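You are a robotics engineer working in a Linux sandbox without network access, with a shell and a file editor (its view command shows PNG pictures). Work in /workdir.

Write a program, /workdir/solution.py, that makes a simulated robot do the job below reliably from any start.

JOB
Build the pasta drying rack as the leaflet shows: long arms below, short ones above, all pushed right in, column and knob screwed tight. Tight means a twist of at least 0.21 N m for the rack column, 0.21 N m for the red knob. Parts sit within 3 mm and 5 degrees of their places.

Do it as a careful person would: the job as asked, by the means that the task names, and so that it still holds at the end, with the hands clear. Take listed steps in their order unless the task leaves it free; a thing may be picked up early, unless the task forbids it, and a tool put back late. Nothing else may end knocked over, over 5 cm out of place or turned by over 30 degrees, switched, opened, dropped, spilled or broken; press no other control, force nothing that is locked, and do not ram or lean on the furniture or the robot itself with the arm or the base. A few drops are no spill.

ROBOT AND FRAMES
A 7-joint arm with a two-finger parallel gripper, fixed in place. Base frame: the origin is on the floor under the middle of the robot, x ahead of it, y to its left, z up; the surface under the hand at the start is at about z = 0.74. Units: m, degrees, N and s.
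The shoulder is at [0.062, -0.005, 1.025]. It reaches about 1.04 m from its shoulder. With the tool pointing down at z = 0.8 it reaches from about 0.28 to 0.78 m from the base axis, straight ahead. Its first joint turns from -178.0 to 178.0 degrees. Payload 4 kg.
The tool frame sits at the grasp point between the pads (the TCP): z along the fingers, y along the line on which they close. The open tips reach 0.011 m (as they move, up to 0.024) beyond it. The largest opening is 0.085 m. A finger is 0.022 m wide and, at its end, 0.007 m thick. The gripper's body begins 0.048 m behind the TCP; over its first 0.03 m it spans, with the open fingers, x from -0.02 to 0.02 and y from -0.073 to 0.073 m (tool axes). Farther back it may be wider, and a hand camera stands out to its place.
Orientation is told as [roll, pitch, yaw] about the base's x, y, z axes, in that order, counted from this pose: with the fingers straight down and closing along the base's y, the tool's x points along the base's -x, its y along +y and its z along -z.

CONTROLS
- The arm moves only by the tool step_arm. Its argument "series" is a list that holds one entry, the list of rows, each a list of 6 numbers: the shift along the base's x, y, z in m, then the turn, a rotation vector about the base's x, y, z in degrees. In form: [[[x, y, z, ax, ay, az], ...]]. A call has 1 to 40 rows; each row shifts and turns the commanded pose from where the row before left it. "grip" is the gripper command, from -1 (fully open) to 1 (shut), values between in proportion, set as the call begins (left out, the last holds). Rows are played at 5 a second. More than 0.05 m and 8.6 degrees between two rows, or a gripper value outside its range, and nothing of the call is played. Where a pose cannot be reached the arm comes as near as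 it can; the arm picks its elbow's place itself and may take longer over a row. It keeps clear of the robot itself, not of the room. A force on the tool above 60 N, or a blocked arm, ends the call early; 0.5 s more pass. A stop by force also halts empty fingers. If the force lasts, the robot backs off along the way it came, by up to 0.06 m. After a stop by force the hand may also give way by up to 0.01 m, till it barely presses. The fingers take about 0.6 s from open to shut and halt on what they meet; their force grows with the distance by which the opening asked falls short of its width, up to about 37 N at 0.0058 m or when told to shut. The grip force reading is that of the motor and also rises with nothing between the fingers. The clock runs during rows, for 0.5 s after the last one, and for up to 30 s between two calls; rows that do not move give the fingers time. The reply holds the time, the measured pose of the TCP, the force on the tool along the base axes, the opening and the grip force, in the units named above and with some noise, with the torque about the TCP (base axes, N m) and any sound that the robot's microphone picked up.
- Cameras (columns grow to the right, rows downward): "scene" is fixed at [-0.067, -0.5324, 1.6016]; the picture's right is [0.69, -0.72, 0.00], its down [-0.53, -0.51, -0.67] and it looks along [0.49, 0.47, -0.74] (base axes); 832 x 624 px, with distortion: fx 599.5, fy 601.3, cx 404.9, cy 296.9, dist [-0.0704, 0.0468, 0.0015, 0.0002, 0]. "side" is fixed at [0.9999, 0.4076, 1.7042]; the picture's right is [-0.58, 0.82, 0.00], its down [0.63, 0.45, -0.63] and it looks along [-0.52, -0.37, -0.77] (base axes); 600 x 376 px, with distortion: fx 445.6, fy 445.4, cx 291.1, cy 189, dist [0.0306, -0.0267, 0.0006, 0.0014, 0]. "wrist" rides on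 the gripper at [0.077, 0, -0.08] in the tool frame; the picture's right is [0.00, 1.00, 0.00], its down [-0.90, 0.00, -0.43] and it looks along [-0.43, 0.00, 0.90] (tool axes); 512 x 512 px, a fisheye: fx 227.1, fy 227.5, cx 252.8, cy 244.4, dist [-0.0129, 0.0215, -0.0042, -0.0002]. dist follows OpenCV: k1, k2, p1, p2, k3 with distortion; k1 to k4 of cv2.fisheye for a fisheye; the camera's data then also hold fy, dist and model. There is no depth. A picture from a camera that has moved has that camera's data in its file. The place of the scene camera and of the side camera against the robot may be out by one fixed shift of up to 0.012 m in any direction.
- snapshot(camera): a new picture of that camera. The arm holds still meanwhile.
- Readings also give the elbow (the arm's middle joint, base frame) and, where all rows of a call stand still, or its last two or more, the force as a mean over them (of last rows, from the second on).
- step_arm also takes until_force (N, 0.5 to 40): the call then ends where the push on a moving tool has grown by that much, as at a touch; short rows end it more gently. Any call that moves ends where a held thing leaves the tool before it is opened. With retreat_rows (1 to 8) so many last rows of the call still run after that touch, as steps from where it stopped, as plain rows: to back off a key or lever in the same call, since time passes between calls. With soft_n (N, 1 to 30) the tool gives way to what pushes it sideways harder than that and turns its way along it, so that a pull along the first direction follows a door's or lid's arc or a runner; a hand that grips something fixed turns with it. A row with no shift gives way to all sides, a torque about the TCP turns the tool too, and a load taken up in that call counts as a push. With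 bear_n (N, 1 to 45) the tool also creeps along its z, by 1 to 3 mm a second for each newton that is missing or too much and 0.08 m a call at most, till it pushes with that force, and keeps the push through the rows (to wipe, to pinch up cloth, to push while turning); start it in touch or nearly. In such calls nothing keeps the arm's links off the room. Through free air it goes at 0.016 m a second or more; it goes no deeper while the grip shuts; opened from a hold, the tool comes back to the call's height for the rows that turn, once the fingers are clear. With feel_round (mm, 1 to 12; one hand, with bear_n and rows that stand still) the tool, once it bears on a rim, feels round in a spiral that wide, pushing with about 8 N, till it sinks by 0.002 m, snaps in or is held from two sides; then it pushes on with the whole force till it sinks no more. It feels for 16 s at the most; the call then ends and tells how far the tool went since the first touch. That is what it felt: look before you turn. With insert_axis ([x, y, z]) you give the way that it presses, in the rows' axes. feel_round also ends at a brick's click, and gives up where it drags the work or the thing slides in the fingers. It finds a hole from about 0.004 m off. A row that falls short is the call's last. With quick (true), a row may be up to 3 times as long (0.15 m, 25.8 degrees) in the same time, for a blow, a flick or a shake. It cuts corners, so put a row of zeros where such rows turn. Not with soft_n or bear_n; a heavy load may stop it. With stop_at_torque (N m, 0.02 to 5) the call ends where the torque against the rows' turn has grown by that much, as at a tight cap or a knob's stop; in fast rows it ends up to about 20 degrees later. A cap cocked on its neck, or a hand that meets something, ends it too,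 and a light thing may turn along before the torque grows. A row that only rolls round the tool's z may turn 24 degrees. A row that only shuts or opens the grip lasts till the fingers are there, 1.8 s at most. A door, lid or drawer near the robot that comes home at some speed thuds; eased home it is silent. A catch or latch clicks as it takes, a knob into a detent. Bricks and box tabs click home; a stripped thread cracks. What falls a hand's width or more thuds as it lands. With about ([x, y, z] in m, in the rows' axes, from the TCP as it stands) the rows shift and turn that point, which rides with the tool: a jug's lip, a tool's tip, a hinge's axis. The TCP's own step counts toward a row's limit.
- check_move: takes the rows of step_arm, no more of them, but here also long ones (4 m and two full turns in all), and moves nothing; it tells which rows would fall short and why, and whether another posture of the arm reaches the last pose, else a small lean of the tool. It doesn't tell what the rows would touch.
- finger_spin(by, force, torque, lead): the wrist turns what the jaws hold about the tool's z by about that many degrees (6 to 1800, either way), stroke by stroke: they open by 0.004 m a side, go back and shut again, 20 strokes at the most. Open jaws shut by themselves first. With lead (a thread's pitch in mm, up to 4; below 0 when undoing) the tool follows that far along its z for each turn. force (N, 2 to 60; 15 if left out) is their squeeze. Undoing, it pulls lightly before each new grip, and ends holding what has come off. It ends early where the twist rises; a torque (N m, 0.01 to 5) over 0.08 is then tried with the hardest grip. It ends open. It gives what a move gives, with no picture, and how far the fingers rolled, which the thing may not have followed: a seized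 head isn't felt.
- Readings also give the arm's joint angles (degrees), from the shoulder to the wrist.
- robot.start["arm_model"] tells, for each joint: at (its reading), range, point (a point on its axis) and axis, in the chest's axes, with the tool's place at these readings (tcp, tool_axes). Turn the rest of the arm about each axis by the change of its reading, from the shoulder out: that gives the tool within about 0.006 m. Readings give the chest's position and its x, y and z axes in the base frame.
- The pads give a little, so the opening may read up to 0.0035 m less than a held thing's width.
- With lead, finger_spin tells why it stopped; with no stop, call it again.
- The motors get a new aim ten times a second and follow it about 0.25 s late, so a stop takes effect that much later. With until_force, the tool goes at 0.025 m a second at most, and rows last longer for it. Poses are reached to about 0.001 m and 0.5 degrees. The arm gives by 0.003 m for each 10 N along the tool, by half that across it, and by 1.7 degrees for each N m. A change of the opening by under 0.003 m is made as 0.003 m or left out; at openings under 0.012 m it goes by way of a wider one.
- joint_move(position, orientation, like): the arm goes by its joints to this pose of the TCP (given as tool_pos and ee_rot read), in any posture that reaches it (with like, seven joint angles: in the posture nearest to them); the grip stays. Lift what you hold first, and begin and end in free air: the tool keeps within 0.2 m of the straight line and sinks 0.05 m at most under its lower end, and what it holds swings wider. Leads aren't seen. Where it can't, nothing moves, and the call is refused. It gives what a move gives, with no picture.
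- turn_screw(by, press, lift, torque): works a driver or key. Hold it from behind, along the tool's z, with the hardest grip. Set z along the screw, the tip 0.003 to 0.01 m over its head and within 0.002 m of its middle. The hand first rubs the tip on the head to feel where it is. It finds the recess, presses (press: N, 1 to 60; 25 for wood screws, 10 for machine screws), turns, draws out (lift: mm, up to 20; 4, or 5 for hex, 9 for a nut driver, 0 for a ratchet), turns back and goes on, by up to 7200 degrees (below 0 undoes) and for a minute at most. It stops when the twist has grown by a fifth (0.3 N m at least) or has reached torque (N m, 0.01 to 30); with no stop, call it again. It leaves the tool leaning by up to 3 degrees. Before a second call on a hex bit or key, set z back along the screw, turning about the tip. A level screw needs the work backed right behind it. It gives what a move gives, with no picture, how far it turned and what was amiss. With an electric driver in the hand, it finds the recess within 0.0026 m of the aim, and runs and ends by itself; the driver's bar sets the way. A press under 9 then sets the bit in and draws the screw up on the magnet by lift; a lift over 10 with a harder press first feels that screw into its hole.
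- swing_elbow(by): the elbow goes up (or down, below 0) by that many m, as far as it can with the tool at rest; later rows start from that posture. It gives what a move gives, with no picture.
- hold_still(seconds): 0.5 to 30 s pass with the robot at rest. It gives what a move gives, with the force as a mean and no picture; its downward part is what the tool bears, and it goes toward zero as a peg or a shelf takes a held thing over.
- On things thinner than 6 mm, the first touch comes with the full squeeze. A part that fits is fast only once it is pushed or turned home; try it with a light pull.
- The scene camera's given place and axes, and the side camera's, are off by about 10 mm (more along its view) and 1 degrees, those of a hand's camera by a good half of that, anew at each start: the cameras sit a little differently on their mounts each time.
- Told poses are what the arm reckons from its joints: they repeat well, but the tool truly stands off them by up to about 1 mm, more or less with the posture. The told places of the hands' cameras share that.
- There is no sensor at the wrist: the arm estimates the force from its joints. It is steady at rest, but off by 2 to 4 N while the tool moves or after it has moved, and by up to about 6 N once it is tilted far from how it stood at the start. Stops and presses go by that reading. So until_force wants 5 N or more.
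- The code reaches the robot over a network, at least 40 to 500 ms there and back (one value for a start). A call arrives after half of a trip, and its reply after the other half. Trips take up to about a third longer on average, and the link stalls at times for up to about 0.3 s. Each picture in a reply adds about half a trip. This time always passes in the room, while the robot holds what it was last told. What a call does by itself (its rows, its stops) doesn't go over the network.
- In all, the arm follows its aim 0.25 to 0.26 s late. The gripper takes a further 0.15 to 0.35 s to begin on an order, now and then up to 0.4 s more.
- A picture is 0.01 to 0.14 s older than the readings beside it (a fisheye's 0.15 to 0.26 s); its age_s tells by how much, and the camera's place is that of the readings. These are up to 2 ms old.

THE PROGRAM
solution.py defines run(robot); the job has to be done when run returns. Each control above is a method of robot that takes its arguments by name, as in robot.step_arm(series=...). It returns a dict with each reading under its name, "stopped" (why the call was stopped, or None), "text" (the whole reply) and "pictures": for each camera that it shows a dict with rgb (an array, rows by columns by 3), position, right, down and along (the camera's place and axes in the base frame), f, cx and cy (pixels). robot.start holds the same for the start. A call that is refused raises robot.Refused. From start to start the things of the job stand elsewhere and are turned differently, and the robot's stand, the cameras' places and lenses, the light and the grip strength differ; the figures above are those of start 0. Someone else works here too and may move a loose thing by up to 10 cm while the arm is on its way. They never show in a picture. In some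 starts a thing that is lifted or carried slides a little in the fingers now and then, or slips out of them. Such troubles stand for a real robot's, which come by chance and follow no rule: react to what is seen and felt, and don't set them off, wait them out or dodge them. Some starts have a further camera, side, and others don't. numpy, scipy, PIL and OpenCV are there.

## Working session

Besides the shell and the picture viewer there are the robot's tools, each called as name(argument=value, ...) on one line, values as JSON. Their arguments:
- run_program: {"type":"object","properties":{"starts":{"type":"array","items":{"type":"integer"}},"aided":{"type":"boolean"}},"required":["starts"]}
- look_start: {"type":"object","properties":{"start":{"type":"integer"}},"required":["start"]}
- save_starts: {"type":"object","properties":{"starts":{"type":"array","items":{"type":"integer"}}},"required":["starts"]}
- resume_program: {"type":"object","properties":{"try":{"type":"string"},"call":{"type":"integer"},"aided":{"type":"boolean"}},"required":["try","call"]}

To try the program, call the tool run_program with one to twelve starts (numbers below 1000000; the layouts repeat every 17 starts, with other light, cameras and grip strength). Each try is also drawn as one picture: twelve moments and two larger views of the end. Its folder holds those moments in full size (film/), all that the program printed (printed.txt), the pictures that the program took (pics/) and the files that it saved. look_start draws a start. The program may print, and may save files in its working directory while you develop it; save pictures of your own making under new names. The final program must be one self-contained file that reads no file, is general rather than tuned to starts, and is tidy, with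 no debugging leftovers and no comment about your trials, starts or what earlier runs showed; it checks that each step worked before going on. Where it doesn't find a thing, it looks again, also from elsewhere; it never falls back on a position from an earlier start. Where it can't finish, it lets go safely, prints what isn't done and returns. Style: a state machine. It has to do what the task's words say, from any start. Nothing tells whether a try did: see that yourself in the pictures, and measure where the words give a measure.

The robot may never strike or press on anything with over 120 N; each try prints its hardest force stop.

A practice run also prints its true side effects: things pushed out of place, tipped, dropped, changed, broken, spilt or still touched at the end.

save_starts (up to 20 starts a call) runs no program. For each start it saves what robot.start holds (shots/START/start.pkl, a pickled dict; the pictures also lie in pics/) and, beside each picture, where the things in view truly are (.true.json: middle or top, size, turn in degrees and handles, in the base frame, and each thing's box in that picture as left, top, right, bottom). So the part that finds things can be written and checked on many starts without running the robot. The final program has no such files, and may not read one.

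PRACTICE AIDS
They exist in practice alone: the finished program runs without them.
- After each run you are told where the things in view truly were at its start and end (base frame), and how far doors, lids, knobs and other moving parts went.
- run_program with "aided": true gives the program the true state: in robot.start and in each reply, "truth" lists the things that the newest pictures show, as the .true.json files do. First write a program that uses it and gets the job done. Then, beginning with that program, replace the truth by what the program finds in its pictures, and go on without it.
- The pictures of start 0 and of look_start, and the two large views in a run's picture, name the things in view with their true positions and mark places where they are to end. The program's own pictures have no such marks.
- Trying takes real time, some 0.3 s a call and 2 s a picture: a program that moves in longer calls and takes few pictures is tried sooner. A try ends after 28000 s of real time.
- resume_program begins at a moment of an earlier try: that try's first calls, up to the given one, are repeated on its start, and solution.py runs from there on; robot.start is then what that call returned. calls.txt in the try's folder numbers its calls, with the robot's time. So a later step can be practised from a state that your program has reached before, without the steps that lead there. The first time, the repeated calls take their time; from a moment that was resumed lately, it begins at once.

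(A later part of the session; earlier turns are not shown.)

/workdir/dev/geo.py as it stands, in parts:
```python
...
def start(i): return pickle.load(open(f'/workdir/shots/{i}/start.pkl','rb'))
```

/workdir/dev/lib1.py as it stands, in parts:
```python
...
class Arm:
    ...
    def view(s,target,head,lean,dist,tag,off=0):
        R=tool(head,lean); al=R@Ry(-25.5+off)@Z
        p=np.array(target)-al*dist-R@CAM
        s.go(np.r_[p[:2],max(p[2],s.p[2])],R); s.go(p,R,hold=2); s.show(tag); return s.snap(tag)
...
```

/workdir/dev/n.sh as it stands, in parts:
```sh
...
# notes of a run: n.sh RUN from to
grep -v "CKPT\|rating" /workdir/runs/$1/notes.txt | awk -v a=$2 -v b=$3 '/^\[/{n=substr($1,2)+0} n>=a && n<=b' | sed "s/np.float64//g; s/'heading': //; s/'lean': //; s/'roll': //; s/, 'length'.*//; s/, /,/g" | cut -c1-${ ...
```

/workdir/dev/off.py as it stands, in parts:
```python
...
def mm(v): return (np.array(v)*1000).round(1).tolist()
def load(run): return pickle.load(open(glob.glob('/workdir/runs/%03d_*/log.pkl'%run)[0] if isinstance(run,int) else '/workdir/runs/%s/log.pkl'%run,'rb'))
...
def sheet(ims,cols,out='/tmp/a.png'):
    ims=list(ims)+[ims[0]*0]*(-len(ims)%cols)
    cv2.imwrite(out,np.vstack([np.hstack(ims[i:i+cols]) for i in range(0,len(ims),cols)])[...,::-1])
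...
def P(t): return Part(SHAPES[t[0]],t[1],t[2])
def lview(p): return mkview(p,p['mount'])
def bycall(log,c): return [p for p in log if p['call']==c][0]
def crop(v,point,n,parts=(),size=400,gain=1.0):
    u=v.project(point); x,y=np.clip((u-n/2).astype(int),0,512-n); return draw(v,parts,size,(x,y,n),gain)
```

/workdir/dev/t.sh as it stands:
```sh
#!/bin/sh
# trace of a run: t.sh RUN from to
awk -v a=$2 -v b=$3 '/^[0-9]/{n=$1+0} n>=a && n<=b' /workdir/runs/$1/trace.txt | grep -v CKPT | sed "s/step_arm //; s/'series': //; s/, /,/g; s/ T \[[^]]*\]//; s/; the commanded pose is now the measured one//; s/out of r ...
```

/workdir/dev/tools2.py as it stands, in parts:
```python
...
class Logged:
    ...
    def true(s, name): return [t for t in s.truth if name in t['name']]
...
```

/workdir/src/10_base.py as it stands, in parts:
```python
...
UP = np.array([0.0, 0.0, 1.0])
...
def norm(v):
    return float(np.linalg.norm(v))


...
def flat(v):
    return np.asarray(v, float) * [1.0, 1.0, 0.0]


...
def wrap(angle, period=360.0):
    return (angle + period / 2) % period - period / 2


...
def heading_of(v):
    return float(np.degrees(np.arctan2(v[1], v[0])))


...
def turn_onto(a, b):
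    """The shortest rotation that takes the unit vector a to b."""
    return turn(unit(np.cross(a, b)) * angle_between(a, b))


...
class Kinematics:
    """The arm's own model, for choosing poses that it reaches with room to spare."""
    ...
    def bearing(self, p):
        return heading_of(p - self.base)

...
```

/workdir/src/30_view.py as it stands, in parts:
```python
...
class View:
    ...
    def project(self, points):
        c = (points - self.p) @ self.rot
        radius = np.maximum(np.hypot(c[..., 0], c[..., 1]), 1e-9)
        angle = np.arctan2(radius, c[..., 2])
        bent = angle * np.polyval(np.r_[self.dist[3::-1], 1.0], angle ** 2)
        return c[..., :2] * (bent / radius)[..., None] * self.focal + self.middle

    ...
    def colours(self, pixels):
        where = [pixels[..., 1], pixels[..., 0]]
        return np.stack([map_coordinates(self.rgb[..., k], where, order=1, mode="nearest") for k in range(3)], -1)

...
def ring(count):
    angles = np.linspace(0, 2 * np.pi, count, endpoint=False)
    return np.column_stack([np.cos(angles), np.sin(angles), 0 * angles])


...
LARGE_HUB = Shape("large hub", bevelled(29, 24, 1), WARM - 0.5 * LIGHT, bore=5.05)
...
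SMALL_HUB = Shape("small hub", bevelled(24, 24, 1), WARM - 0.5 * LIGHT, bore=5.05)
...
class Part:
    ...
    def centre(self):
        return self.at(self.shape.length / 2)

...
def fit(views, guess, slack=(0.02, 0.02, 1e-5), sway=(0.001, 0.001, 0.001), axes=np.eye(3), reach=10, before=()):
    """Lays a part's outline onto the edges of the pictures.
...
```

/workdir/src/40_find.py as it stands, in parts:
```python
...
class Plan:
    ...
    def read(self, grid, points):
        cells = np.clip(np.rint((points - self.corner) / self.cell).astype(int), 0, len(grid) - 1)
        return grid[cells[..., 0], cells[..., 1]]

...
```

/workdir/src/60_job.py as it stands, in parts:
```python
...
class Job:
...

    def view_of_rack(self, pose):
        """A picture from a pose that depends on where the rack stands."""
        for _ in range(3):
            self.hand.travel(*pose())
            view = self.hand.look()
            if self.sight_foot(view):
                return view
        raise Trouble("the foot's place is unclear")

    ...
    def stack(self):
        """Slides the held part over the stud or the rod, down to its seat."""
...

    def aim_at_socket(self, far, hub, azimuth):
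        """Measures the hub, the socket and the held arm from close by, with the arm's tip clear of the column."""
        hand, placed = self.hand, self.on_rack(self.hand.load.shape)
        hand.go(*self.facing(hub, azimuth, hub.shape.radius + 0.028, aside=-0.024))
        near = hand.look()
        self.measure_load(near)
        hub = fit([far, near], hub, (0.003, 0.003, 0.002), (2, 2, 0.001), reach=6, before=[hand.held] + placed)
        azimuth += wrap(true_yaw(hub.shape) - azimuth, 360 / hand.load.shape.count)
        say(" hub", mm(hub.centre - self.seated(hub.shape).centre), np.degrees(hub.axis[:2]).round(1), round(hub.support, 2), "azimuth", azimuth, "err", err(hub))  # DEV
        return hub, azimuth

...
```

View /tmp/a.png

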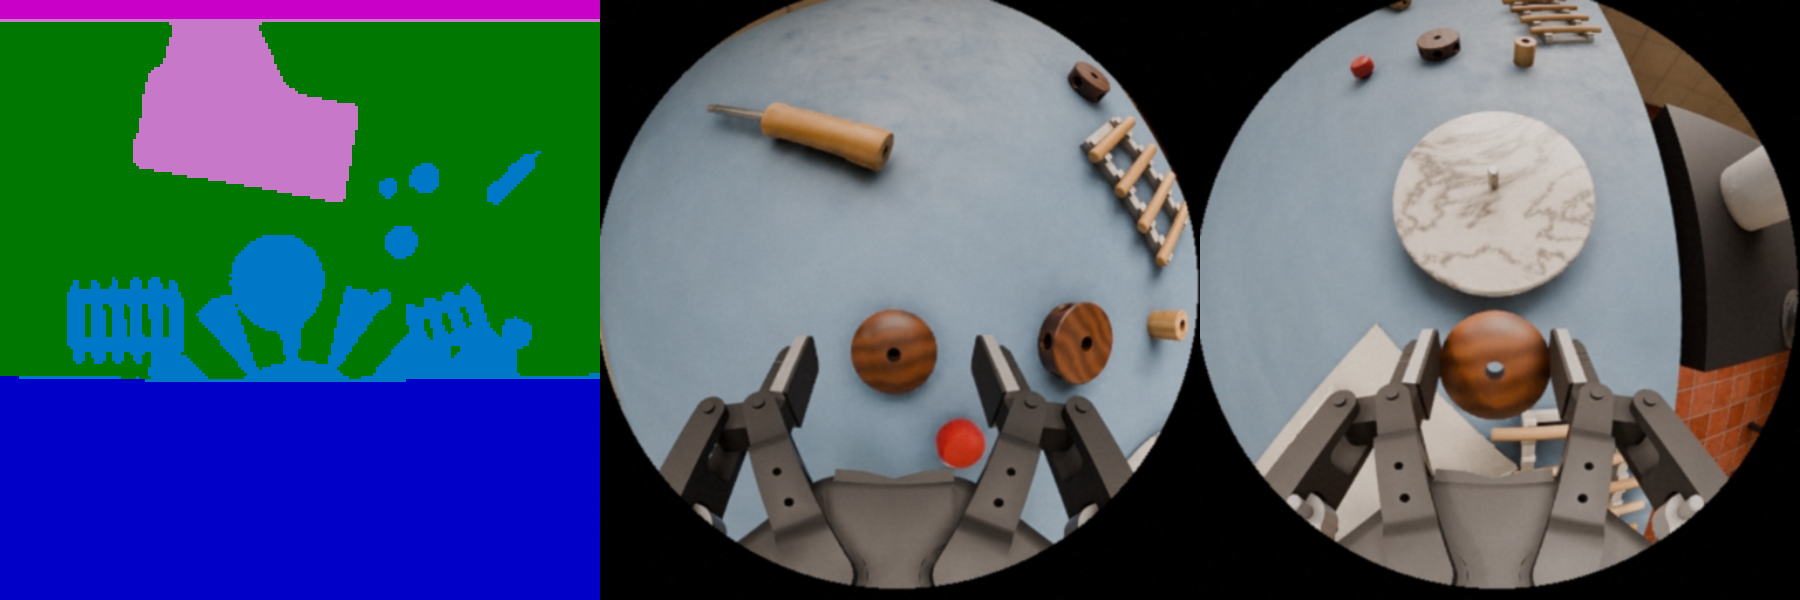

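View /workdir/runs/022_start3/film/02_93s.png

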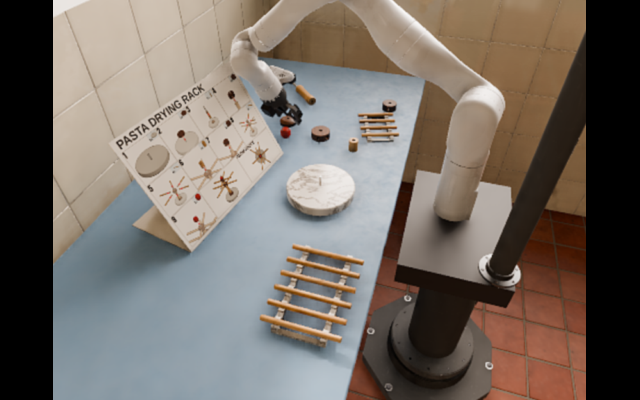

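```bash
cd /workdir && sh dev/t.sh 022_start2 47 57 250; sh dev/t.sh 022_start2 72 77 330; sh dev/t.sh 022_start4 64 67 330;  sh dev/t.sh 022_start2 173 182 300; grep -n "left the tool" runs/02[01]_start*/trace.txt | cut -c1-420
```

```text
47   pic 12
#  seated [-0.7,0.4,-0.1] 0.76
# rating -1030.3
# take column [839,95.3,755.1] {'heading': 180,'lean': 0,'roll': 30,'length': 0.122,'width': 0.0095}
48 {(1,[0,0,0,0,0,0.0]),'grip': 0.5411764705882354} -> t 145.9 [0.3047,0.3282,0.8101] [0.9,30.3,135.9] F [-1.3,-1.5,-1.4] op 0.0193 0.2 q [68,43,-8,103,38,58,-146] 
49 {(18,[539.9,-162.6,-0.7,35.6,-19.1,-48.1])} -> t 150.3 [0.8448,0.1657,0.8096] [-30.3,-0.1,79.9] F [-2,-2.1,-1.4] op 0.0193 0.1 q [16,64,-2,52,25,39,-132] 
50 {(3,[0,0,0,0,-0,0.0])} -> t 151.8 [0.8445,0.1658,0.8094] [-30.3,-0.1,79.9] F [-1.6,-1.8,-1.6] op 0.0193 0.0 q [16,64,-2,52,24,39,-132] 
51 {(3,[-2.2,-0.2,2.2,0,-0,-0.0])} -> t 153.2 [0.8418,0.1653,0.8114] [-30.3,-0.1,79.9] F [-1.6,-1.9,-2.3] op 0.0193 0.0 q [16,63,-2,53,25,39,-133] 
52   pic 13
#  seen [-3.2,-1.4,-0.0] 0.85
53 {(3,[-1.5,-1.1,-12.2,0,-0,0.4])} -> t 155.2 [0.8405,0.1639,0.7998] [-30.3,-0.1,80.4] F [-0.8,-0.7,-2.3] op 0.0193 0.0 q [16,63,-2,54,25,37,-133] 
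54 {(3,[-2,0.2,1.9,0,0,0.0])} -> t 156.6 [0.8388,0.1644,0.8014] [-30.3,-0.1,80.4] F [-0.2,-1.4,-0.8] op 0.0193 0.1 q [16,63,-2,55,25,37,-133] 
55 {(3,[-0.8,-0.2,0.8,0,0,0.0])} -> t 158.1 [0.8381,0.1643,0.8024] [-30.3,-0.1,80.4] F [-0.7,-1.1,-1.4] op 0.0193 0.1 q [16,63,-2,55,25,37,-133] 
56 {(6,[2.7,-0,-32.7,0,0,0.0]),'until_force': 12} -> t 160.6 [0.8426,0.1645,0.7726] [-30.7,-0.2,80.4] F [-1.8,-1.9,2.9] op 0.0196 1.8 q [16,66,-1,55,25,34,-134] 
57 {(1,[0,0,0,0,0,0.0]),'grip': 1.0} -> t 162.0 [0.8422,0.1664,0.7771] [-30.9,-0.1,80.5] F [-4.6,0.3,6.0] op 0.0 26.8 q [17,65,0,55,25,34,-134] 
#  gripped 0.0 [4.5,2.2,4.5] [-3.11 -0.75  4.89]
72 {(1,[0,0,0,0,0,0.0]),'grip': 1.0} -> t 191.6 [0.843,0.1646,0.7726] [30.2,0.1,-101.1] F [-1.9,-1.4,-0.5] op 0.0101 37.4 q [13,67,-12,53,39,39,38] 
#  gripped 0.0101 [-0,-0.3,0.0] [-1.43 -1.62 -0.55]
73 {(5,[0,0,40,0,0,0.0])} -> t 193.4 [0.8431,0.1648,0.8127] [30.2,0.2,-101.1] F [1,-1.4,-2.0] op 0.0101 37.3 q [12,64,-13,52,38,42,40] 
74 {(23,[-566.3,569.8,10,6.1,6.3,115.8])} -> t 199.0 [0.2764,0.7343,0.8219] [30.3,0.5,15.2] F [-1.5,-1.5,-3.3] op 0.0101 36.6 q [47,69,-52,58,40,44,110] 
75 swing_elbow {'by': 0.3} -> t 202.1 [0.2764,0.7342,0.8223] [30.2,0,15.2] F [-3.2,-0.9,-3.2] op 0.0101 36.8 q [61,60,-12,59,-14,39,139] OOR: row 1
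76 {(8,[0.4,0.5,-50.7,0,0,0.0]),'until_force': 6} -> t 205.5 [0.278,0.7375,0.7791] [30.8,-0.5,15.1] F [-0.1,-1.3,-1.3] op 0.0 29.5 q [61,64,-12,60,-15,34,142] stopped in row 7: the held thing left the tool
# TROUBLE the column slipped out of the fingers
77 {(1,[0,0,0,0,0,0.0]),'grip': -1.0} -> t 207.5 [0.2783,0.7369,0.7786] [30.7,-0.4,15.0] F [-0.4,-1.7,-1.4] op 0.0851 0.1 q [61,64,-12,60,-15,34,142] 
64 {(1,[0,0,0,0,0,0.0]),'grip': 1.0} -> t 165.6 [0.7864,0.1083,0.7721] [-15.3,0,75.3] F [0.6,-0.5,0.7] op 0.0099 36.5 q [13,64,4,52,4,50,-118] 
#  gripped 0.0099 [0.5,0.1,-0.3] [ 0.32 -0.68  0.74]
65 {(5,[0,0,40,0,0,0.0])} -> t 167.4 [0.7855,0.1083,0.8121] [-15.2,0.2,75.2] F [0.3,-1.8,0.6] op 0.0099 36.2 q [13,61,4,51,4,54,-118] 
66 {(9,[21.4,-203.7,10,-0,-0,-15.2])} -> t 169.2 [0.8048,-0.0028,0.8502] [-15,-0.4,66.7] F [-0.2,0.3,0.5] op 0.0 29.7 q [3,61,4,44,3,62,-116] stopped in row 5: the held thing left the tool
# TROUBLE the column slipped out of the fingers
67 {(1,[0,0,0,0,0,0.0]),'grip': -1.0} -> t 171.1 [0.8045,-0.0027,0.8502] [-15.1,-0.2,66.7] F [-0.2,-0.5,0.3] op 0.0853 0.1 q [4,61,4,44,3,61,-117] 
173 {(3,[21.4,16.1,-3.5,2.5,0.4,0.2])} -> t 562.2 [0.3741,0.1332,0.9137] [-0.3,22.5,-81.0] F [-2.2,-0.9,-1.3] op 0.0121 37.3 q [10,16,9,120,-32,52,120] 
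174 {(3,[-1.3,7.9,0,0,-0,-0.0])} -> t 563.6 [0.3725,0.1406,0.9137] [-0.3,22.5,-81.0] F [-0.7,-0.5,-2.9] op 0.0121 36.8 q [10,16,8,121,-32,51,119] 
175 {(3,[0.3,0.4,0.8,0,0,-0.0])} -> t 565.0 [0.3733,0.1417,0.9149] [-0.3,22.5,-81.0] F [-0.1,-0.7,-3.2] op 0.0121 37.3 q [11,16,8,120,-32,51,118] 
176 {(9,[-4.2,26.7,-0.1,0,0,0.0]),'until_force': 7} -> t 567.2 [0.3707,0.1571,0.9144] [-0.3,22.3,-81.0] F [0.5,-2.9,-2.6] op 0.0121 37.2 q [13,16,7,121,-32,50,116] stopped in row 7: the force on the tool changed by as much as was asked; the commanded pose now lies on the row's line,as far along as t
#  in 10.0 -2.9 rise 0.0 True
177 {(19,[107.2,129.2,0,-0,0,83.0])} -> t 572.0 [0.4776,0.2865,0.9147] [-0.2,22.6,1.7] F [-0.4,-1.8,-0.4] op 0.0121 36.4 q [25,49,-7,61,-5,91,152] 
#  swung 10.3 1.7
178 {(8,[-12,-0.3,-0,0,0,0.0]),'until_force': 7} -> t 573.8 [0.4755,0.2858,0.9151] [-0.2,22.5,1.5] F [1.6,-1.3,-1.9] op 0.0121 37.2 q [25,48,-7,62,-5,90,152] stopped in row 5: the force on the tool changed by as much as was asked; the commanded pose now lies on the row's line,as far along as the too
#  pushed 12.4 -1.6 True
179   pic 29
180 {(1,[0,0,0,0,0,0.0]),'grip': 0.4329411764705883} -> t 575.7 [0.4755,0.2862,0.9146] [-0.3,22.9,1.8] F [1,-1.5,-0.5] op 0.0248 0.0 q [25,49,-7,61,-5,91,152] 
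181 {(3,[0,0,35,0,0,0.0])} -> t 577.1 [0.4758,0.2863,0.9497] [-0.3,22.8,1.8] F [-1.6,-4.3,-2.0] op 0.0248 0.0 q [25,47,-8,58,-5,96,151] 
182 {(5,[110,0,15,0,0,0.0])} -> t 579.0 [0.5733,0.2849,0.9638] [0.6,21.6,1.7] F [-0.9,-0.8,0.5] op 0.0248 0.2 q [23,64,-7,19,-4,117,153] OOR: row 3 (row 3: joint 6 at its end (1 is at the shoulder); short by 0.012 m and 1.0 degrees)
# TROUBLE a move did not arrive: out of reach
# Traceback (most recent call last):
  File "solution.py",line 1384,in run
    else: job.run(getattr(job,label.split()[1]))
          ~~~~~~~^^^^^^^^^^^^^^^^^^^^^^^^^^^^^^^^
  File "solution.py",line 1295,in run
    state = state()
  File "solution.py",line 1246,in plug
    hand,shape = self.hand,self.hand.load.shape
                             ^^^^^^^^^^^^^^^^^^^^
AttributeError: 'NoneType' object has no attribute 'shape'

runs/021_start7/trace.txt:624:394 step_arm {'series': (40, [-72.6, 253.9, 244.3, -102.1, -60.2, 258.2])} -> t 921.4 [0.4028, 0.0155, 1.0438] [44.1, 14.5, -43.6] F [1.3, -0.2, 1.7] T [-0.06, 0.2, -0.11] op 0.0254 2.6 q [-30, 5, 8, 121, -49, 72, -168] heard: thud | stopped in row 12: the held thing left the tool; the commanded pose is now the measured one
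runs/021_start7/trace.txt:625:# TROUBLE a move was stopped: stopped in row 12: the held thing left the tool; the commanded pose is now the measured one
```

```bash
cd /workdir && sh dev/t.sh 022_start3 556 578 260; cat shots/3/pics/*side.true.json 2>/dev/null | head -c 600; ls shots/3 shots/3/pics
```

```text
556   pic 116
#  foot [-0.4,0.4,-0.0] 0.5
#  in hand [-0,-0.4,-0.6] [0.2,-0.4,-0.5] 0.5 0.96 err None None
557 {(5,[0.2,89.8,-15.5,0.1,-0.2,-0.2])} -> t 1143.3 [0.3949,0.0377,1.04] [0.2,30.3,-90.1] F [1.7,-0.1,1.1] op 0.0312 38.6 q [-45,12,-30,105,-24,75,113] hardest press of base,trunk or arm so far: 66 N | stops so far: 4
558 {(3,[0,0,-21,-0,-0,-0.0])} -> t 1144.6 [0.395,0.0377,1.0184] [0.1,30.3,-90.1] F [1.2,-0.1,0.7] op 0.0312 38.9 q [-44,13,-30,107,-24,71,114] hardest press of base,trunk or arm so far: 66 N | stops so far: 4
559 {(5,[0,0,-12.8,0,0,0.0]),'until_force': 9} -> t 1146.1 [0.3954,0.037,1.0112] [0.1,30.3,-90.1] F [1.8,0,0.3] op 0.0312 38.6 q [-44,14,-30,108,-24,70,115] hardest press of base,trunk or arm so far: 66 N | stops so far: 4 | stopped in row 4: the force on the 
#  lowered [0.1,-0.4,241.6] [1.8 0.  0.3]
560 {(2,[0,0,0,0,0,0.0]),'bear_n': 12,'feel_round': 3,'insert_axis': [0,0,-1]} -> t 1163.4 [0.3954,0.0368,1.011] [0.4,30.3,-90.8] F [2.7,3.1,7.1] op 0.0312 39.0 q [-44,13,-29,109,-25,69,115] the tool went since the first touch: [0,-0.0002,-0.0002] | hardest pr
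#  felt [0.2,-0.6,241.4] [ 1.24 -1.08  7.72]
561 {(4,[0,0,-5.4,0,0,0.0]),'until_force': 9} -> t 1164.7 [0.3955,0.0369,1.011] [0.4,30.4,-90.3] F [0.6,0.1,0.4] op 0.0312 38.9 q [-44,14,-29,108,-24,69,116] hardest press of base,trunk or arm so far: 66 N | stops so far: 4 | stopped in row 3: the force on the
#  lowered [0.3,-0.5,241.4] [0.6 0.1 0.4]
562 {(2,[0,0,0,0,0,0.0]),'bear_n': 12,'feel_round': 3,'insert_axis': [0,0,-1]} -> t 1181.7 [0.3956,0.0368,1.0108] [0.3,30.3,-91.5] F [-0.8,2.3,8.4] op 0.0312 39.0 q [-44,13,-28,109,-25,69,115] the tool went since the first touch: [0.0001,-0.0001,-0.0001] | har
#  felt [0.4,-0.6,241.2] [ 0.57 -1.48  7.89]
563 {(4,[0,0,-5.2,0,0,0.0]),'until_force': 9} -> t 1183.0 [0.3956,0.0369,1.0108] [0.3,30.4,-90.8] F [0.7,-0.2,1.1] op 0.0312 39.3 q [-43,13,-28,109,-25,69,115] hardest press of base,trunk or arm so far: 66 N | stops so far: 4 | stopped in row 3: the force on t
#  lowered [0.4,-0.5,241.2] [ 0.7 -0.2  1.1]
564 {(2,[0,0,0,0,0,0.0]),'bear_n': 12,'feel_round': 3,'insert_axis': [0,0,-1]} -> t 1200.3 [0.3957,0.0367,1.0107] [0.4,30.3,-91.9] F [0.6,4.5,7.7] op 0.0312 38.7 q [-43,13,-28,109,-26,69,115] the tool went since the first touch: [0.0001,-0.0001,-0.0001] | hard
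#  felt [0.6,-0.7,241.1] [ 1.18 -1.08  8.4 ]
565 {(4,[0,0,-5.1,0,0,0.0]),'until_force': 9} -> t 1201.6 [0.3957,0.0368,1.0107] [0.4,30.4,-91.4] F [0,0.1,-0.1] op 0.0312 38.6 q [-43,13,-28,109,-25,69,115] hardest press of base,trunk or arm so far: 66 N | stops so far: 4 | stopped in row 3: the force on the
#  lowered [0.5,-0.6,241.1] [ 0.   0.1 -0.1]
566 {(2,[0,0,0,0,0,0.0]),'bear_n': 12,'feel_round': 3,'insert_axis': [0,0,-1]} -> t 1218.8 [0.3955,0.0366,1.0104] [0.8,30.5,-92.2] F [7.8,3.9,7.3] op 0.0312 38.4 q [-43,12,-27,110,-26,69,116] the tool went since the first touch: [-0.0005,-0.0004,0.0] | hardest
#  felt [0.5,-0.7,240.8] [ 0.42 -1.78  7.82]
567 {(5,[0,0,24.2,0,0,0.0])} -> t 1220.5 [0.3914,0.0367,1.0261] [0.4,30.3,-91.5] F [0.2,1.1,-20.7] op 0.0312 39.2 q [-43,11,-27,108,-26,72,115] hardest press of base,trunk or arm so far: 66 N | stops so far: 4
# TROUBLE the red knob does not go down
568 {(5,[-23.9,-86.2,20,0.1,0.7,-12.4])} -> t 1222.2 [0.3669,-0.0504,1.0519] [-0.4,30.5,-104.2] F [0.8,2,-19.3] op 0.0312 38.8 q [-54,8,-18,106,-26,80,119] hardest press of base,trunk or arm so far: 66 N | stops so far: 4
569 {(3,[0,0,0,0,0,0.0])} -> t 1223.5 [0.367,-0.0506,1.0518] [-0.4,30.2,-104.1] F [1.4,0.9,-20.0] op 0.0312 39.2 q [-53,8,-19,106,-26,80,118] hardest press of base,trunk or arm so far: 66 N | stops so far: 4
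570 {(3,[3.2,0.7,1.9,-0,0,0.0])} -> t 1224.8 [0.3703,-0.0498,1.0538] [-0.4,30.2,-104.1] F [1.1,0.3,-21.0] op 0.0312 38.7 q [-53,8,-19,105,-26,80,118] hardest press of base,trunk or arm so far: 66 N | stops so far: 4
571   pic 117
#  foot [13.8,18.4,0.0] 0.18
572 {(9,[58.8,21.2,83.4,-30.1,-4.8,44.4])} -> t 1227.8 [0.429,-0.0286,1.1374] [-0.7,0.5,-59.3] F [-1.3,0.1,-19.9] op 0.0317 38.6 q [-30,10,-32,80,5,92,120] hardest press of base,trunk or arm so far: 66 N | stops so far: 4
573 swing_elbow {'by': 0.3} -> t 1228.8 [0.4295,-0.0287,1.1376] [-0.4,0.4,-59.4] F [-1.3,0,-19.8] op 0.0317 38.8 q [-30,10,-32,80,5,92,120] OOR: row 1 | hardest press of base,trunk or arm so far: 66 N | stops so far: 4
574 {(3,[4.1,0.9,2.3,-0.1,-0.5,-0.6])} -> t 1230.0 [0.4339,-0.0278,1.1392] [-0.2,0.1,-59.9] F [0.1,0.8,-20.2] op 0.0317 38.4 q [-30,10,-32,79,6,92,119] hardest press of base,trunk or arm so far: 66 N | stops so far: 4
575   pic 118
# TROUBLE the foot is not in sight
576 {(12,[142.7,-153.4,-320.4,28.4,8.8,-29.9])} -> t 1232.8 [0.5494,-0.1011,1.0033] [-0.5,18.5,-74.8] F [-1.4,1.8,-12.4] op 0.0312 38.9 q [-34,38,-27,66,0,87,117] hardest press of base,trunk or arm so far: 66 N | stops so far: 5,the hardest at 91 N | stopped i
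# TROUBLE a move was stopped: stopped in row 8: the force on the tool passed its limit at 91 N (the readings are from after the stop)
577 {(7,[26.9,-80.1,-183.8,11.5,1.2,-15.4])} -> t 1234.0 [0.567,-0.1209,0.9897] [0.1,22.8,-78.0] F [1.8,-0.2,4.8] op 0.0312 39.5 q [-36,44,-26,61,-2,89,117] hardest press of base,trunk or arm so far: 66 N | stops so far: 6,the hardest at 91 N | stopped in row 
# TROUBLE a move was stopped: stopped in row 3: the force on the tool passed its limit at 74 N (the readings are from after the stop)
578 {(7,[9.3,-60.3,-170.2,7.2,0.9,-11.9])} -> t 1235.1 [0.5777,-0.126,0.9862] [0.4,25,-80.2] F [0.7,-1,-0.6] op 0.0312 38.9 q [-37,46,-27,58,-4,90,116] hardest press of base,trunk or arm so far: 66 N | stops so far: 7,the hardest at 91 N | stopped in row 3: th
# TROUBLE a move was stopped: stopped in row 3: the force on the tool passed its limit at 79 N (the readings are from after the stop)
{"time_s": 0.0, "things": [{"name": "marble foot", "centre": [0.397, 0.038, 0.768], "size": [0.18, 0.18, 0.057], "yaw": -58.0, "tilt": 0, "foot_top_z": [0.74, 0.797], "box": [275, 182, 325, 218]}, {"name": "dark foot collar", "centre": [0.596, -0.253, 0.749], "size": [0.054, 0.054, 0.018], "yaw": -145.0, "tilt": 0, "foot_top_z": [0.74, 0.758], "box": [268, 146, 281, 156]}, {"name": "large hub", "centre": [0.472, -0.208, 0.752], "size": [0.058, 0.058, 0.024], "yaw": -26.0, "tilt": 0, "foot_top_z": [0.74, 0.764], "box": [293, 154, 307, 167]}, {"name": "long rack arm", "centre": [0.316, 0.438, 0.shots/3:
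pics
start.pkl

shots/3/pics:
000_scene.json
000_scene.png
000_scene.true.json
000_side.json
000_side.png
000_side.true.json
000_wrist.json
000_wrist.png
000_wrist.true.json
```

```bash
cd /workdir && ls /tmp/room*.pkl | wc -l; python3 - <<'E'
exec(open('/workdir/dev/off.py').read())
r=pickle.load(open('/tmp/room17.pkl','rb')); print(type(r), r.keys() if isinstance(r,dict) else [type(x) for x in r] if isinstance(r,(list,tuple)) else vars(r).keys())
for s in range(17):
    st=pickle.load(open('shots/%d/start.pkl'%s,'rb')); K=Kinematics(st)
    T={}
    for f in glob.glob('shots/%d/pics/*.true.json'%s):
        import json
        for t in json.load(open(f))['things']: T[t['name']]=t
    c=T.get('rack column'); f=T['marble foot']
    if c:
        cc=np.array(c['centre']); b=K.bearing(cc)
        print(s,'base',mm(K.base[:2]),'shoulder z',round(K.points[1][2],3),'foot r %.2f b %.0f'%(norm(flat(f['centre']-K.base)),K.bearing(np.array(f['centre']))),'col r %.2f b %.0f rel %.0f'%(norm(flat(cc-K.base)),b,wrap(c['yaw']-b)))
print(K.limits)
E
```

```text
17
<class 'tuple'> [<class 'list'>, <class 'numpy.ndarray'>, <class 'numpy.ndarray'>, <class 'numpy.ndarray'>]
0 base [60.0, 0.0] shoulder z 1.025 foot r 0.47 b 6 col r 0.79 b -29 rel 179
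1 base [60.0, 0.1] shoulder z 1.025 foot r 0.60 b 44 col r 0.85 b 10 rel 77
2 base [60.0, 0.0] shoulder z 1.025 foot r 0.40 b 44 col r 0.80 b 10 rel 70
3 base [60.1, 0.0] shoulder z 1.025 foot r 0.34 b 6 col r 0.72 b -39 rel -7
4 base [60.2, -0.1] shoulder z 1.025 foot r 0.43 b 52 col r 0.73 b 11 rel -73
5 base [59.8, 0.0] shoulder z 1.025 foot r 0.48 b 20 col r 0.64 b -36 rel 48
6 base [60.0, 0.0] shoulder z 1.025 foot r 0.50 b 54 col r 0.60 b 8 rel -81
7 base [60.1, 0.1] shoulder z 1.025 foot r 0.48 b 27 col r 0.59 b -16 rel -63
8 base [60.1, 0.0] shoulder z 1.025 foot r 0.45 b 62 col r 0.73 b 6 rel -171
9 base [60.0, 0.0] shoulder z 1.025 foot r 0.55 b 45 col r 0.78 b 16 rel 171
10 base [59.9, 0.1] shoulder z 1.025 foot r 0.42 b 18 col r 0.56 b -41 rel -145
11 base [60.0, -0.1] shoulder z 1.025 foot r 0.52 b 47 col r 0.80 b 12 rel 72
12 base [60.0, 0.1] shoulder z 1.025 foot r 0.39 b 21 col r 0.78 b -28 rel -78
13 base [60.0, 0.1] shoulder z 1.025 foot r 0.48 b 32 col r 0.57 b -23 rel -81
14 base [59.9, 0.1] shoulder z 1.025 foot r 0.54 b 51 col r 0.80 b 12 rel 91
15 base [60.0, -0.1] shoulder z 1.025 foot r 0.50 b 49 col r 0.75 b -1 rel -107
16 base [60.1, 0.0] shoulder z 1.025 foot r 0.54 b 43 col r 0.72 b 10 rel -55
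[[-175.  175.]
 [-126.  126.]
 [-175.  175.]
 [   2.  145.]
 [-175.  175.]
 [-117.  117.]
 [-175.  175.]]
```

```bash
cd /workdir && python3 - <<'E'
exec(open('/workdir/dev/off.py').read())
ims=[]
for run,calls in (('022_start3',(175,177,231,233,419,421,494,496)),('022_start1',None),('021_start7',None),('022_start2',(170,172))):
    log=load(run)
    if calls is None:
        far=[p['call'] for p in log if p.get('where') and p['where'][-1]=='view_of_rack' and 'plug' in p['where']]
        near=[p['call'] for p in log if p.get('where') and p['where'][-1]=='aim_at_socket']
        print(run,far,near)
        calls=[]
        for f in (far[0],far[2],far[-3],far[-1])[:4 if run=='022_start1' else 3]:
            n=[c for c in near if c>f]
            calls+= [f,n[0] if n else f]
    for c in calls:
        p=bycall(log,c); v=lview(p); rack=[P(t) for t in p['rack']]
        hub=[x for x in rack if x.shape in (LARGE_HUB,SMALL_HUB)][-1]
        d=norm(hub.centre-v.p)
        im=crop(v,hub.centre,int(20/d),size=200); cv2.putText(im,str(c),(5,15),0,0.5,(255,255,0),1); ims.append(im)
sheet(ims,8)
E
```

```text
022_start1 [155, 180, 205, 227, 248, 278, 340, 389, 421, 444] [157, 182, 207, 229, 250, 280, 342, 348, 357, 366, 391, 397, 423, 446, 452]
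021_start7 [156, 178, 200, 210, 236, 256, 276, 286, 313, 322, 347, 355] []
```

View /tmp/a.png

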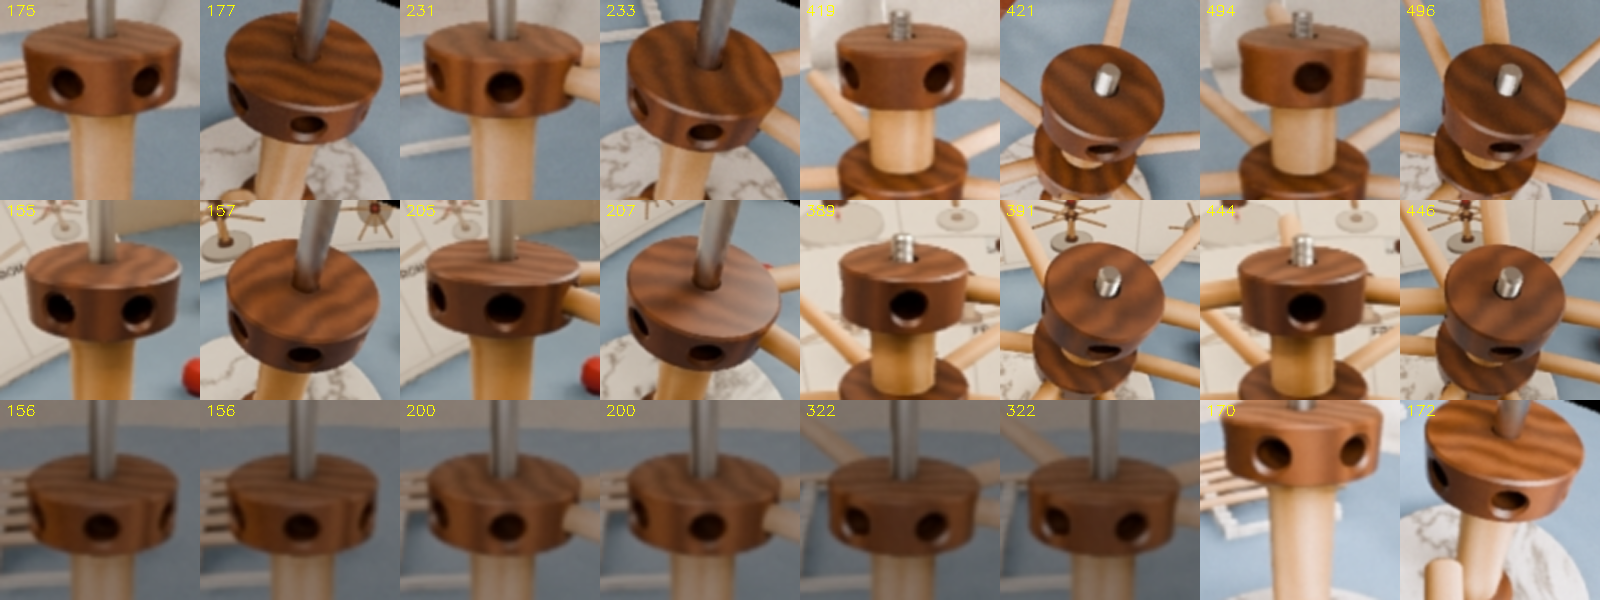

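```bash
cd /workdir && cat > /tmp/sock.py <<'E'
exec(open('/workdir/dev/off.py').read())
def socket_marks(view, hub, azimuths, rise=0.0, inset=0.001):
    spots=[]
    for radius, sink in ((0.002, inset), (0.0045, inset), (0.0075, 0.0), (0.009, 0.0)):
        offs = ring(12)[:, :2] * radius
        ang = np.radians(azimuths)[:, None] + np.arcsin(offs[:, 0] / hub.shape.radius)
        local = np.stack([np.cos(ang) * (hub.shape.radius - sink), np.sin(ang) * (hub.shape.radius - sink), np.broadcast_to(offs[:, 1] + rise, ang.shape)], -1)
        spots.append(np.log(view.colours(view.project(hub.centre + local @ turn_onto(UP, hub.axis).T))[..., 0] + view.haze))
    return np.sort(np.hstack(spots[2:]))[:, :20].mean(1) - np.hstack([spots[0][:, ::2], spots[1]]).mean(1)
for run in ('022_start3','022_start1','021_start7','022_start2','021_start1'):
    log=load(run)
    for i,p in enumerate(log):
        w=p.get('where') or ['']
        if not (w[-1]=='view_of_rack' and 'plug' in w) : continue
        near=log[i+1] if i+1<len(log) else None
        v=lview(p); rack=[P(t) for t in p['rack']]
        hub0=[x for x in rack if x.shape in (LARGE_HUB,SMALL_HUB)][-1]; pitch=60 if hub0.shape is LARGE_HUB else 90
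        vs=[v]+([lview(near)] if near and near['where'][-1]=='aim_at_socket' else [])
        t=[t for t in p['truth'] if t['name']==hub0.shape.name][0]
        before=[x for x in rack if x.shape.count>1]
        hub=fit(vs,hub0,(0.003,0.003,0.002),(2,2,0.001),reach=6,before=before)
        out=[]
        for vv in vs:
            b=heading_of(vv.p-hub.centre); az=b+np.arange(-50,50.1,0.5)
            S=np.array([socket_marks(vv,hub,az,r) for r in np.arange(-0.003,0.0031,0.0005)])
            r,k=np.unravel_index(S.argmax(),S.shape)
            out.append((round(az[k]-b),round(wrap(az[k]-t['yaw'],pitch),1),float(r*0.5-3),round(float(S.max()),2), round(wrap(az[S[6].argmax()]-t['yaw'],pitch),1)))
        print(run[-6:],p['call'],hub0.shape.name[:5],'hub err',mm(t['centre']-hub.centre),'dz',mm(hub.centre[2]-hub0.centre[2]),str(out).replace('np.float64',''))
E
python3 /tmp/sock.py
```

```text
start3 175 large hub err [0.7, 0.3, 0.4] dz -0.3 [(-25, (1.4), 1.5, 0.93, (1.9)), (12, (1.4), 1.0, 0.77, (2.4))]
start3 199 large hub err [0.8, -0.5, -0.1] dz 0.2 [(2, (-1.1), 1.0, 1.08, (-1.1)), (10, (-1.6), 1.5, 0.76, (-2.1))]
start3 231 large hub err [0.9, -0.1, 0.4] dz 0.7 [(2, (-1.2), 1.5, 1.12, (-1.2)), (10, (-1.7), 1.5, 0.76, (-2.2))]
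start3 256 large hub err [0.8, -0.4, -0.1] dz 0.3 [(1, (-1.1), 1.5, 1.04, (-1.6)), (10, (-1.3), 1.5, 0.7, (-1.8))]
start3 303 large hub err [0.8, -0.8, 0.0] dz 0.1 [(2, (-0.9), 1.5, 1.14, (-0.9)), (11, (-0.1), 1.5, 0.88, (-0.6))]
start3 339 large hub err [0.3, -0.3, 0.5] dz -0.3 [(3, (-0.8), 1.5, 1.05, (-1.3)), (11, (-0.1), 1.5, 0.81, (-1.1))]
start3 402 small hub err [1.2, -0.0, 0.4] dz -0.3 [(-6, (1.3), 1.5, 0.81, (1.8)), (22, (4.5), 1.5, 0.5, (5.0))]
start3 419 small hub err [0.6, 0.3, 0.1] dz 0.0 [(32, (-2.2), 1.0, 0.86, (-2.2)), (17, (-0.2), 1.0, 0.58, (-0.7))]
start3 443 small hub err [0.8, -0.2, 0.1] dz 0.1 [(2, (0.4), 1.0, 0.79, (0.4)), (18, (0.9), 1.5, 0.58, (0.9))]
start3 494 small hub err [0.9, -0.2, 1.0] dz 0.2 [(8, (0.2), 1.5, 0.92, (0.2)), (18, (0.8), 2.0, 0.75, (-0.2))]
start3 531 small hub err [1.0, -0.2, 0.5] dz -0.3 [(4, (0.4), 1.0, 0.93, (0.4)), (16, (-0.7), 1.5, 0.6, (-0.2))]
start1 155 large hub err [-0.7, -0.1, 0.8] dz -0.4 [(-32, (0.2), 1.0, 1.12, (0.7)), (12, (-0.9), 1.0, 0.81, (-0.9))]
start1 180 large hub err [-0.0, -0.0, -0.2] dz 0.5 [(3, (-1.5), 1.0, 1.2, (-1.5)), (12, (0.0), 1.0, 0.83, (0.0))]
start1 205 large hub err [-0.6, 0.0, 1.0] dz 0.4 [(2, (-0.8), 1.0, 1.08, (-0.8)), (-48, (0.2), 1.0, 0.74, (0.2))]
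start1 227 large hub err [-1.0, -0.1, 0.6] dz -0.2 [(4, (-0.3), 1.5, 1.22, (-0.3)), (12, (0.1), 1.5, 0.89, (0.1))]
start1 248 large hub err [-0.4, 0.8, 0.1] dz 0.3 [(3, (-1.0), 1.5, 1.19, (-1.0)), (12, (-0.1), 1.0, 0.88, (-0.1))]
start1 278 large hub err [-0.6, 0.9, 0.6] dz -0.2 [(4, (-0.3), 1.0, 1.12, (-0.3)), (12, (-0.3), 1.0, 0.72, (-0.8))]
start1 340 small hub err [-0.0, -0.0, 0.7] dz -0.3 [(-6, (0.7), 1.5, 1.17, (1.2)), (18, (0.7), 0.5, 0.87, (0.7))]
start1 389 small hub err [-0.6, -0.2, 1.3] dz 0.1 [(6, (0.5), 1.5, 1.19, (1.0)), (20, (1.5), 1.0, 0.68, (2.5))]
start1 421 small hub err [-0.6, -0.5, 1.4] dz -0.1 [(2, (1.0), 2.0, 1.14, (1.0)), (18, (1.2), 1.5, 0.83, (1.7))]
start1 444 small hub err [-0.6, 0.5, 1.4] dz -1.1 [(4, (0.3), 1.5, 1.13, (0.8)), (20, (2.3), 1.0, 0.63, (2.8))]
start7 156 large hub err [0.6, -0.6, 0.8] dz -0.5 [(0, (-0.1), 1.5, 0.88, (-0.1))]
start7 178 large hub err [0.5, -0.0, 0.0] dz 0.3 [(4, (1.0), 1.0, 0.96, (0.5))]
start7 200 large hub err [0.7, -0.3, 0.4] dz -0.1 [(3, (-0.8), 1.0, 0.89, (-0.8))]
start7 210 large hub err [0.4, -0.1, 0.3] dz -0.0 [(5, (-0.8), 1.0, 0.9, (-0.8))]
start7 236 large hub err [0.4, -0.4, 0.2] dz 0.1 [(6, (-0.5), 1.0, 0.92, (-0.5))]
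start7 256 large hub err [0.4, -0.6, 0.3] dz 0.0 [(3, (-0.6), 1.5, 0.83, (-0.6))]
start7 276 large hub err [0.5, -0.6, 1.4] dz -0.1 [(15, (-0.6), 1.0, 0.89, (-1.1))]
start7 286 large hub err [0.4, -0.4, 0.3] dz 0.0 [(18, (-1.1), 1.0, 0.82, (-1.1))]
start7 313 large hub err [0.6, -0.5, 0.6] dz -0.3 [(19, (-1.4), 1.0, 0.85, (-1.4))]
start7 322 large hub err [0.6, -0.5, 0.4] dz -0.1 [(21, (-1.6), 1.0, 0.8, (-1.6))]
start7 347 large hub err [0.7, -0.6, 0.5] dz -0.2 [(2, (-0.2), 1.0, 0.89, (-0.7))]
start7 355 large hub err [0.5, -0.8, 0.4] dz -0.1 [(2, (-1.5), 1.5, 0.89, (-1.5))]
start2 170 large hub err [-0.3, -1.3, 0.2] dz -0.3 [(-19, (1.3), 1.0, 0.93, (1.8)), (14, (1.8), 1.5, 0.9, (2.8))]
```

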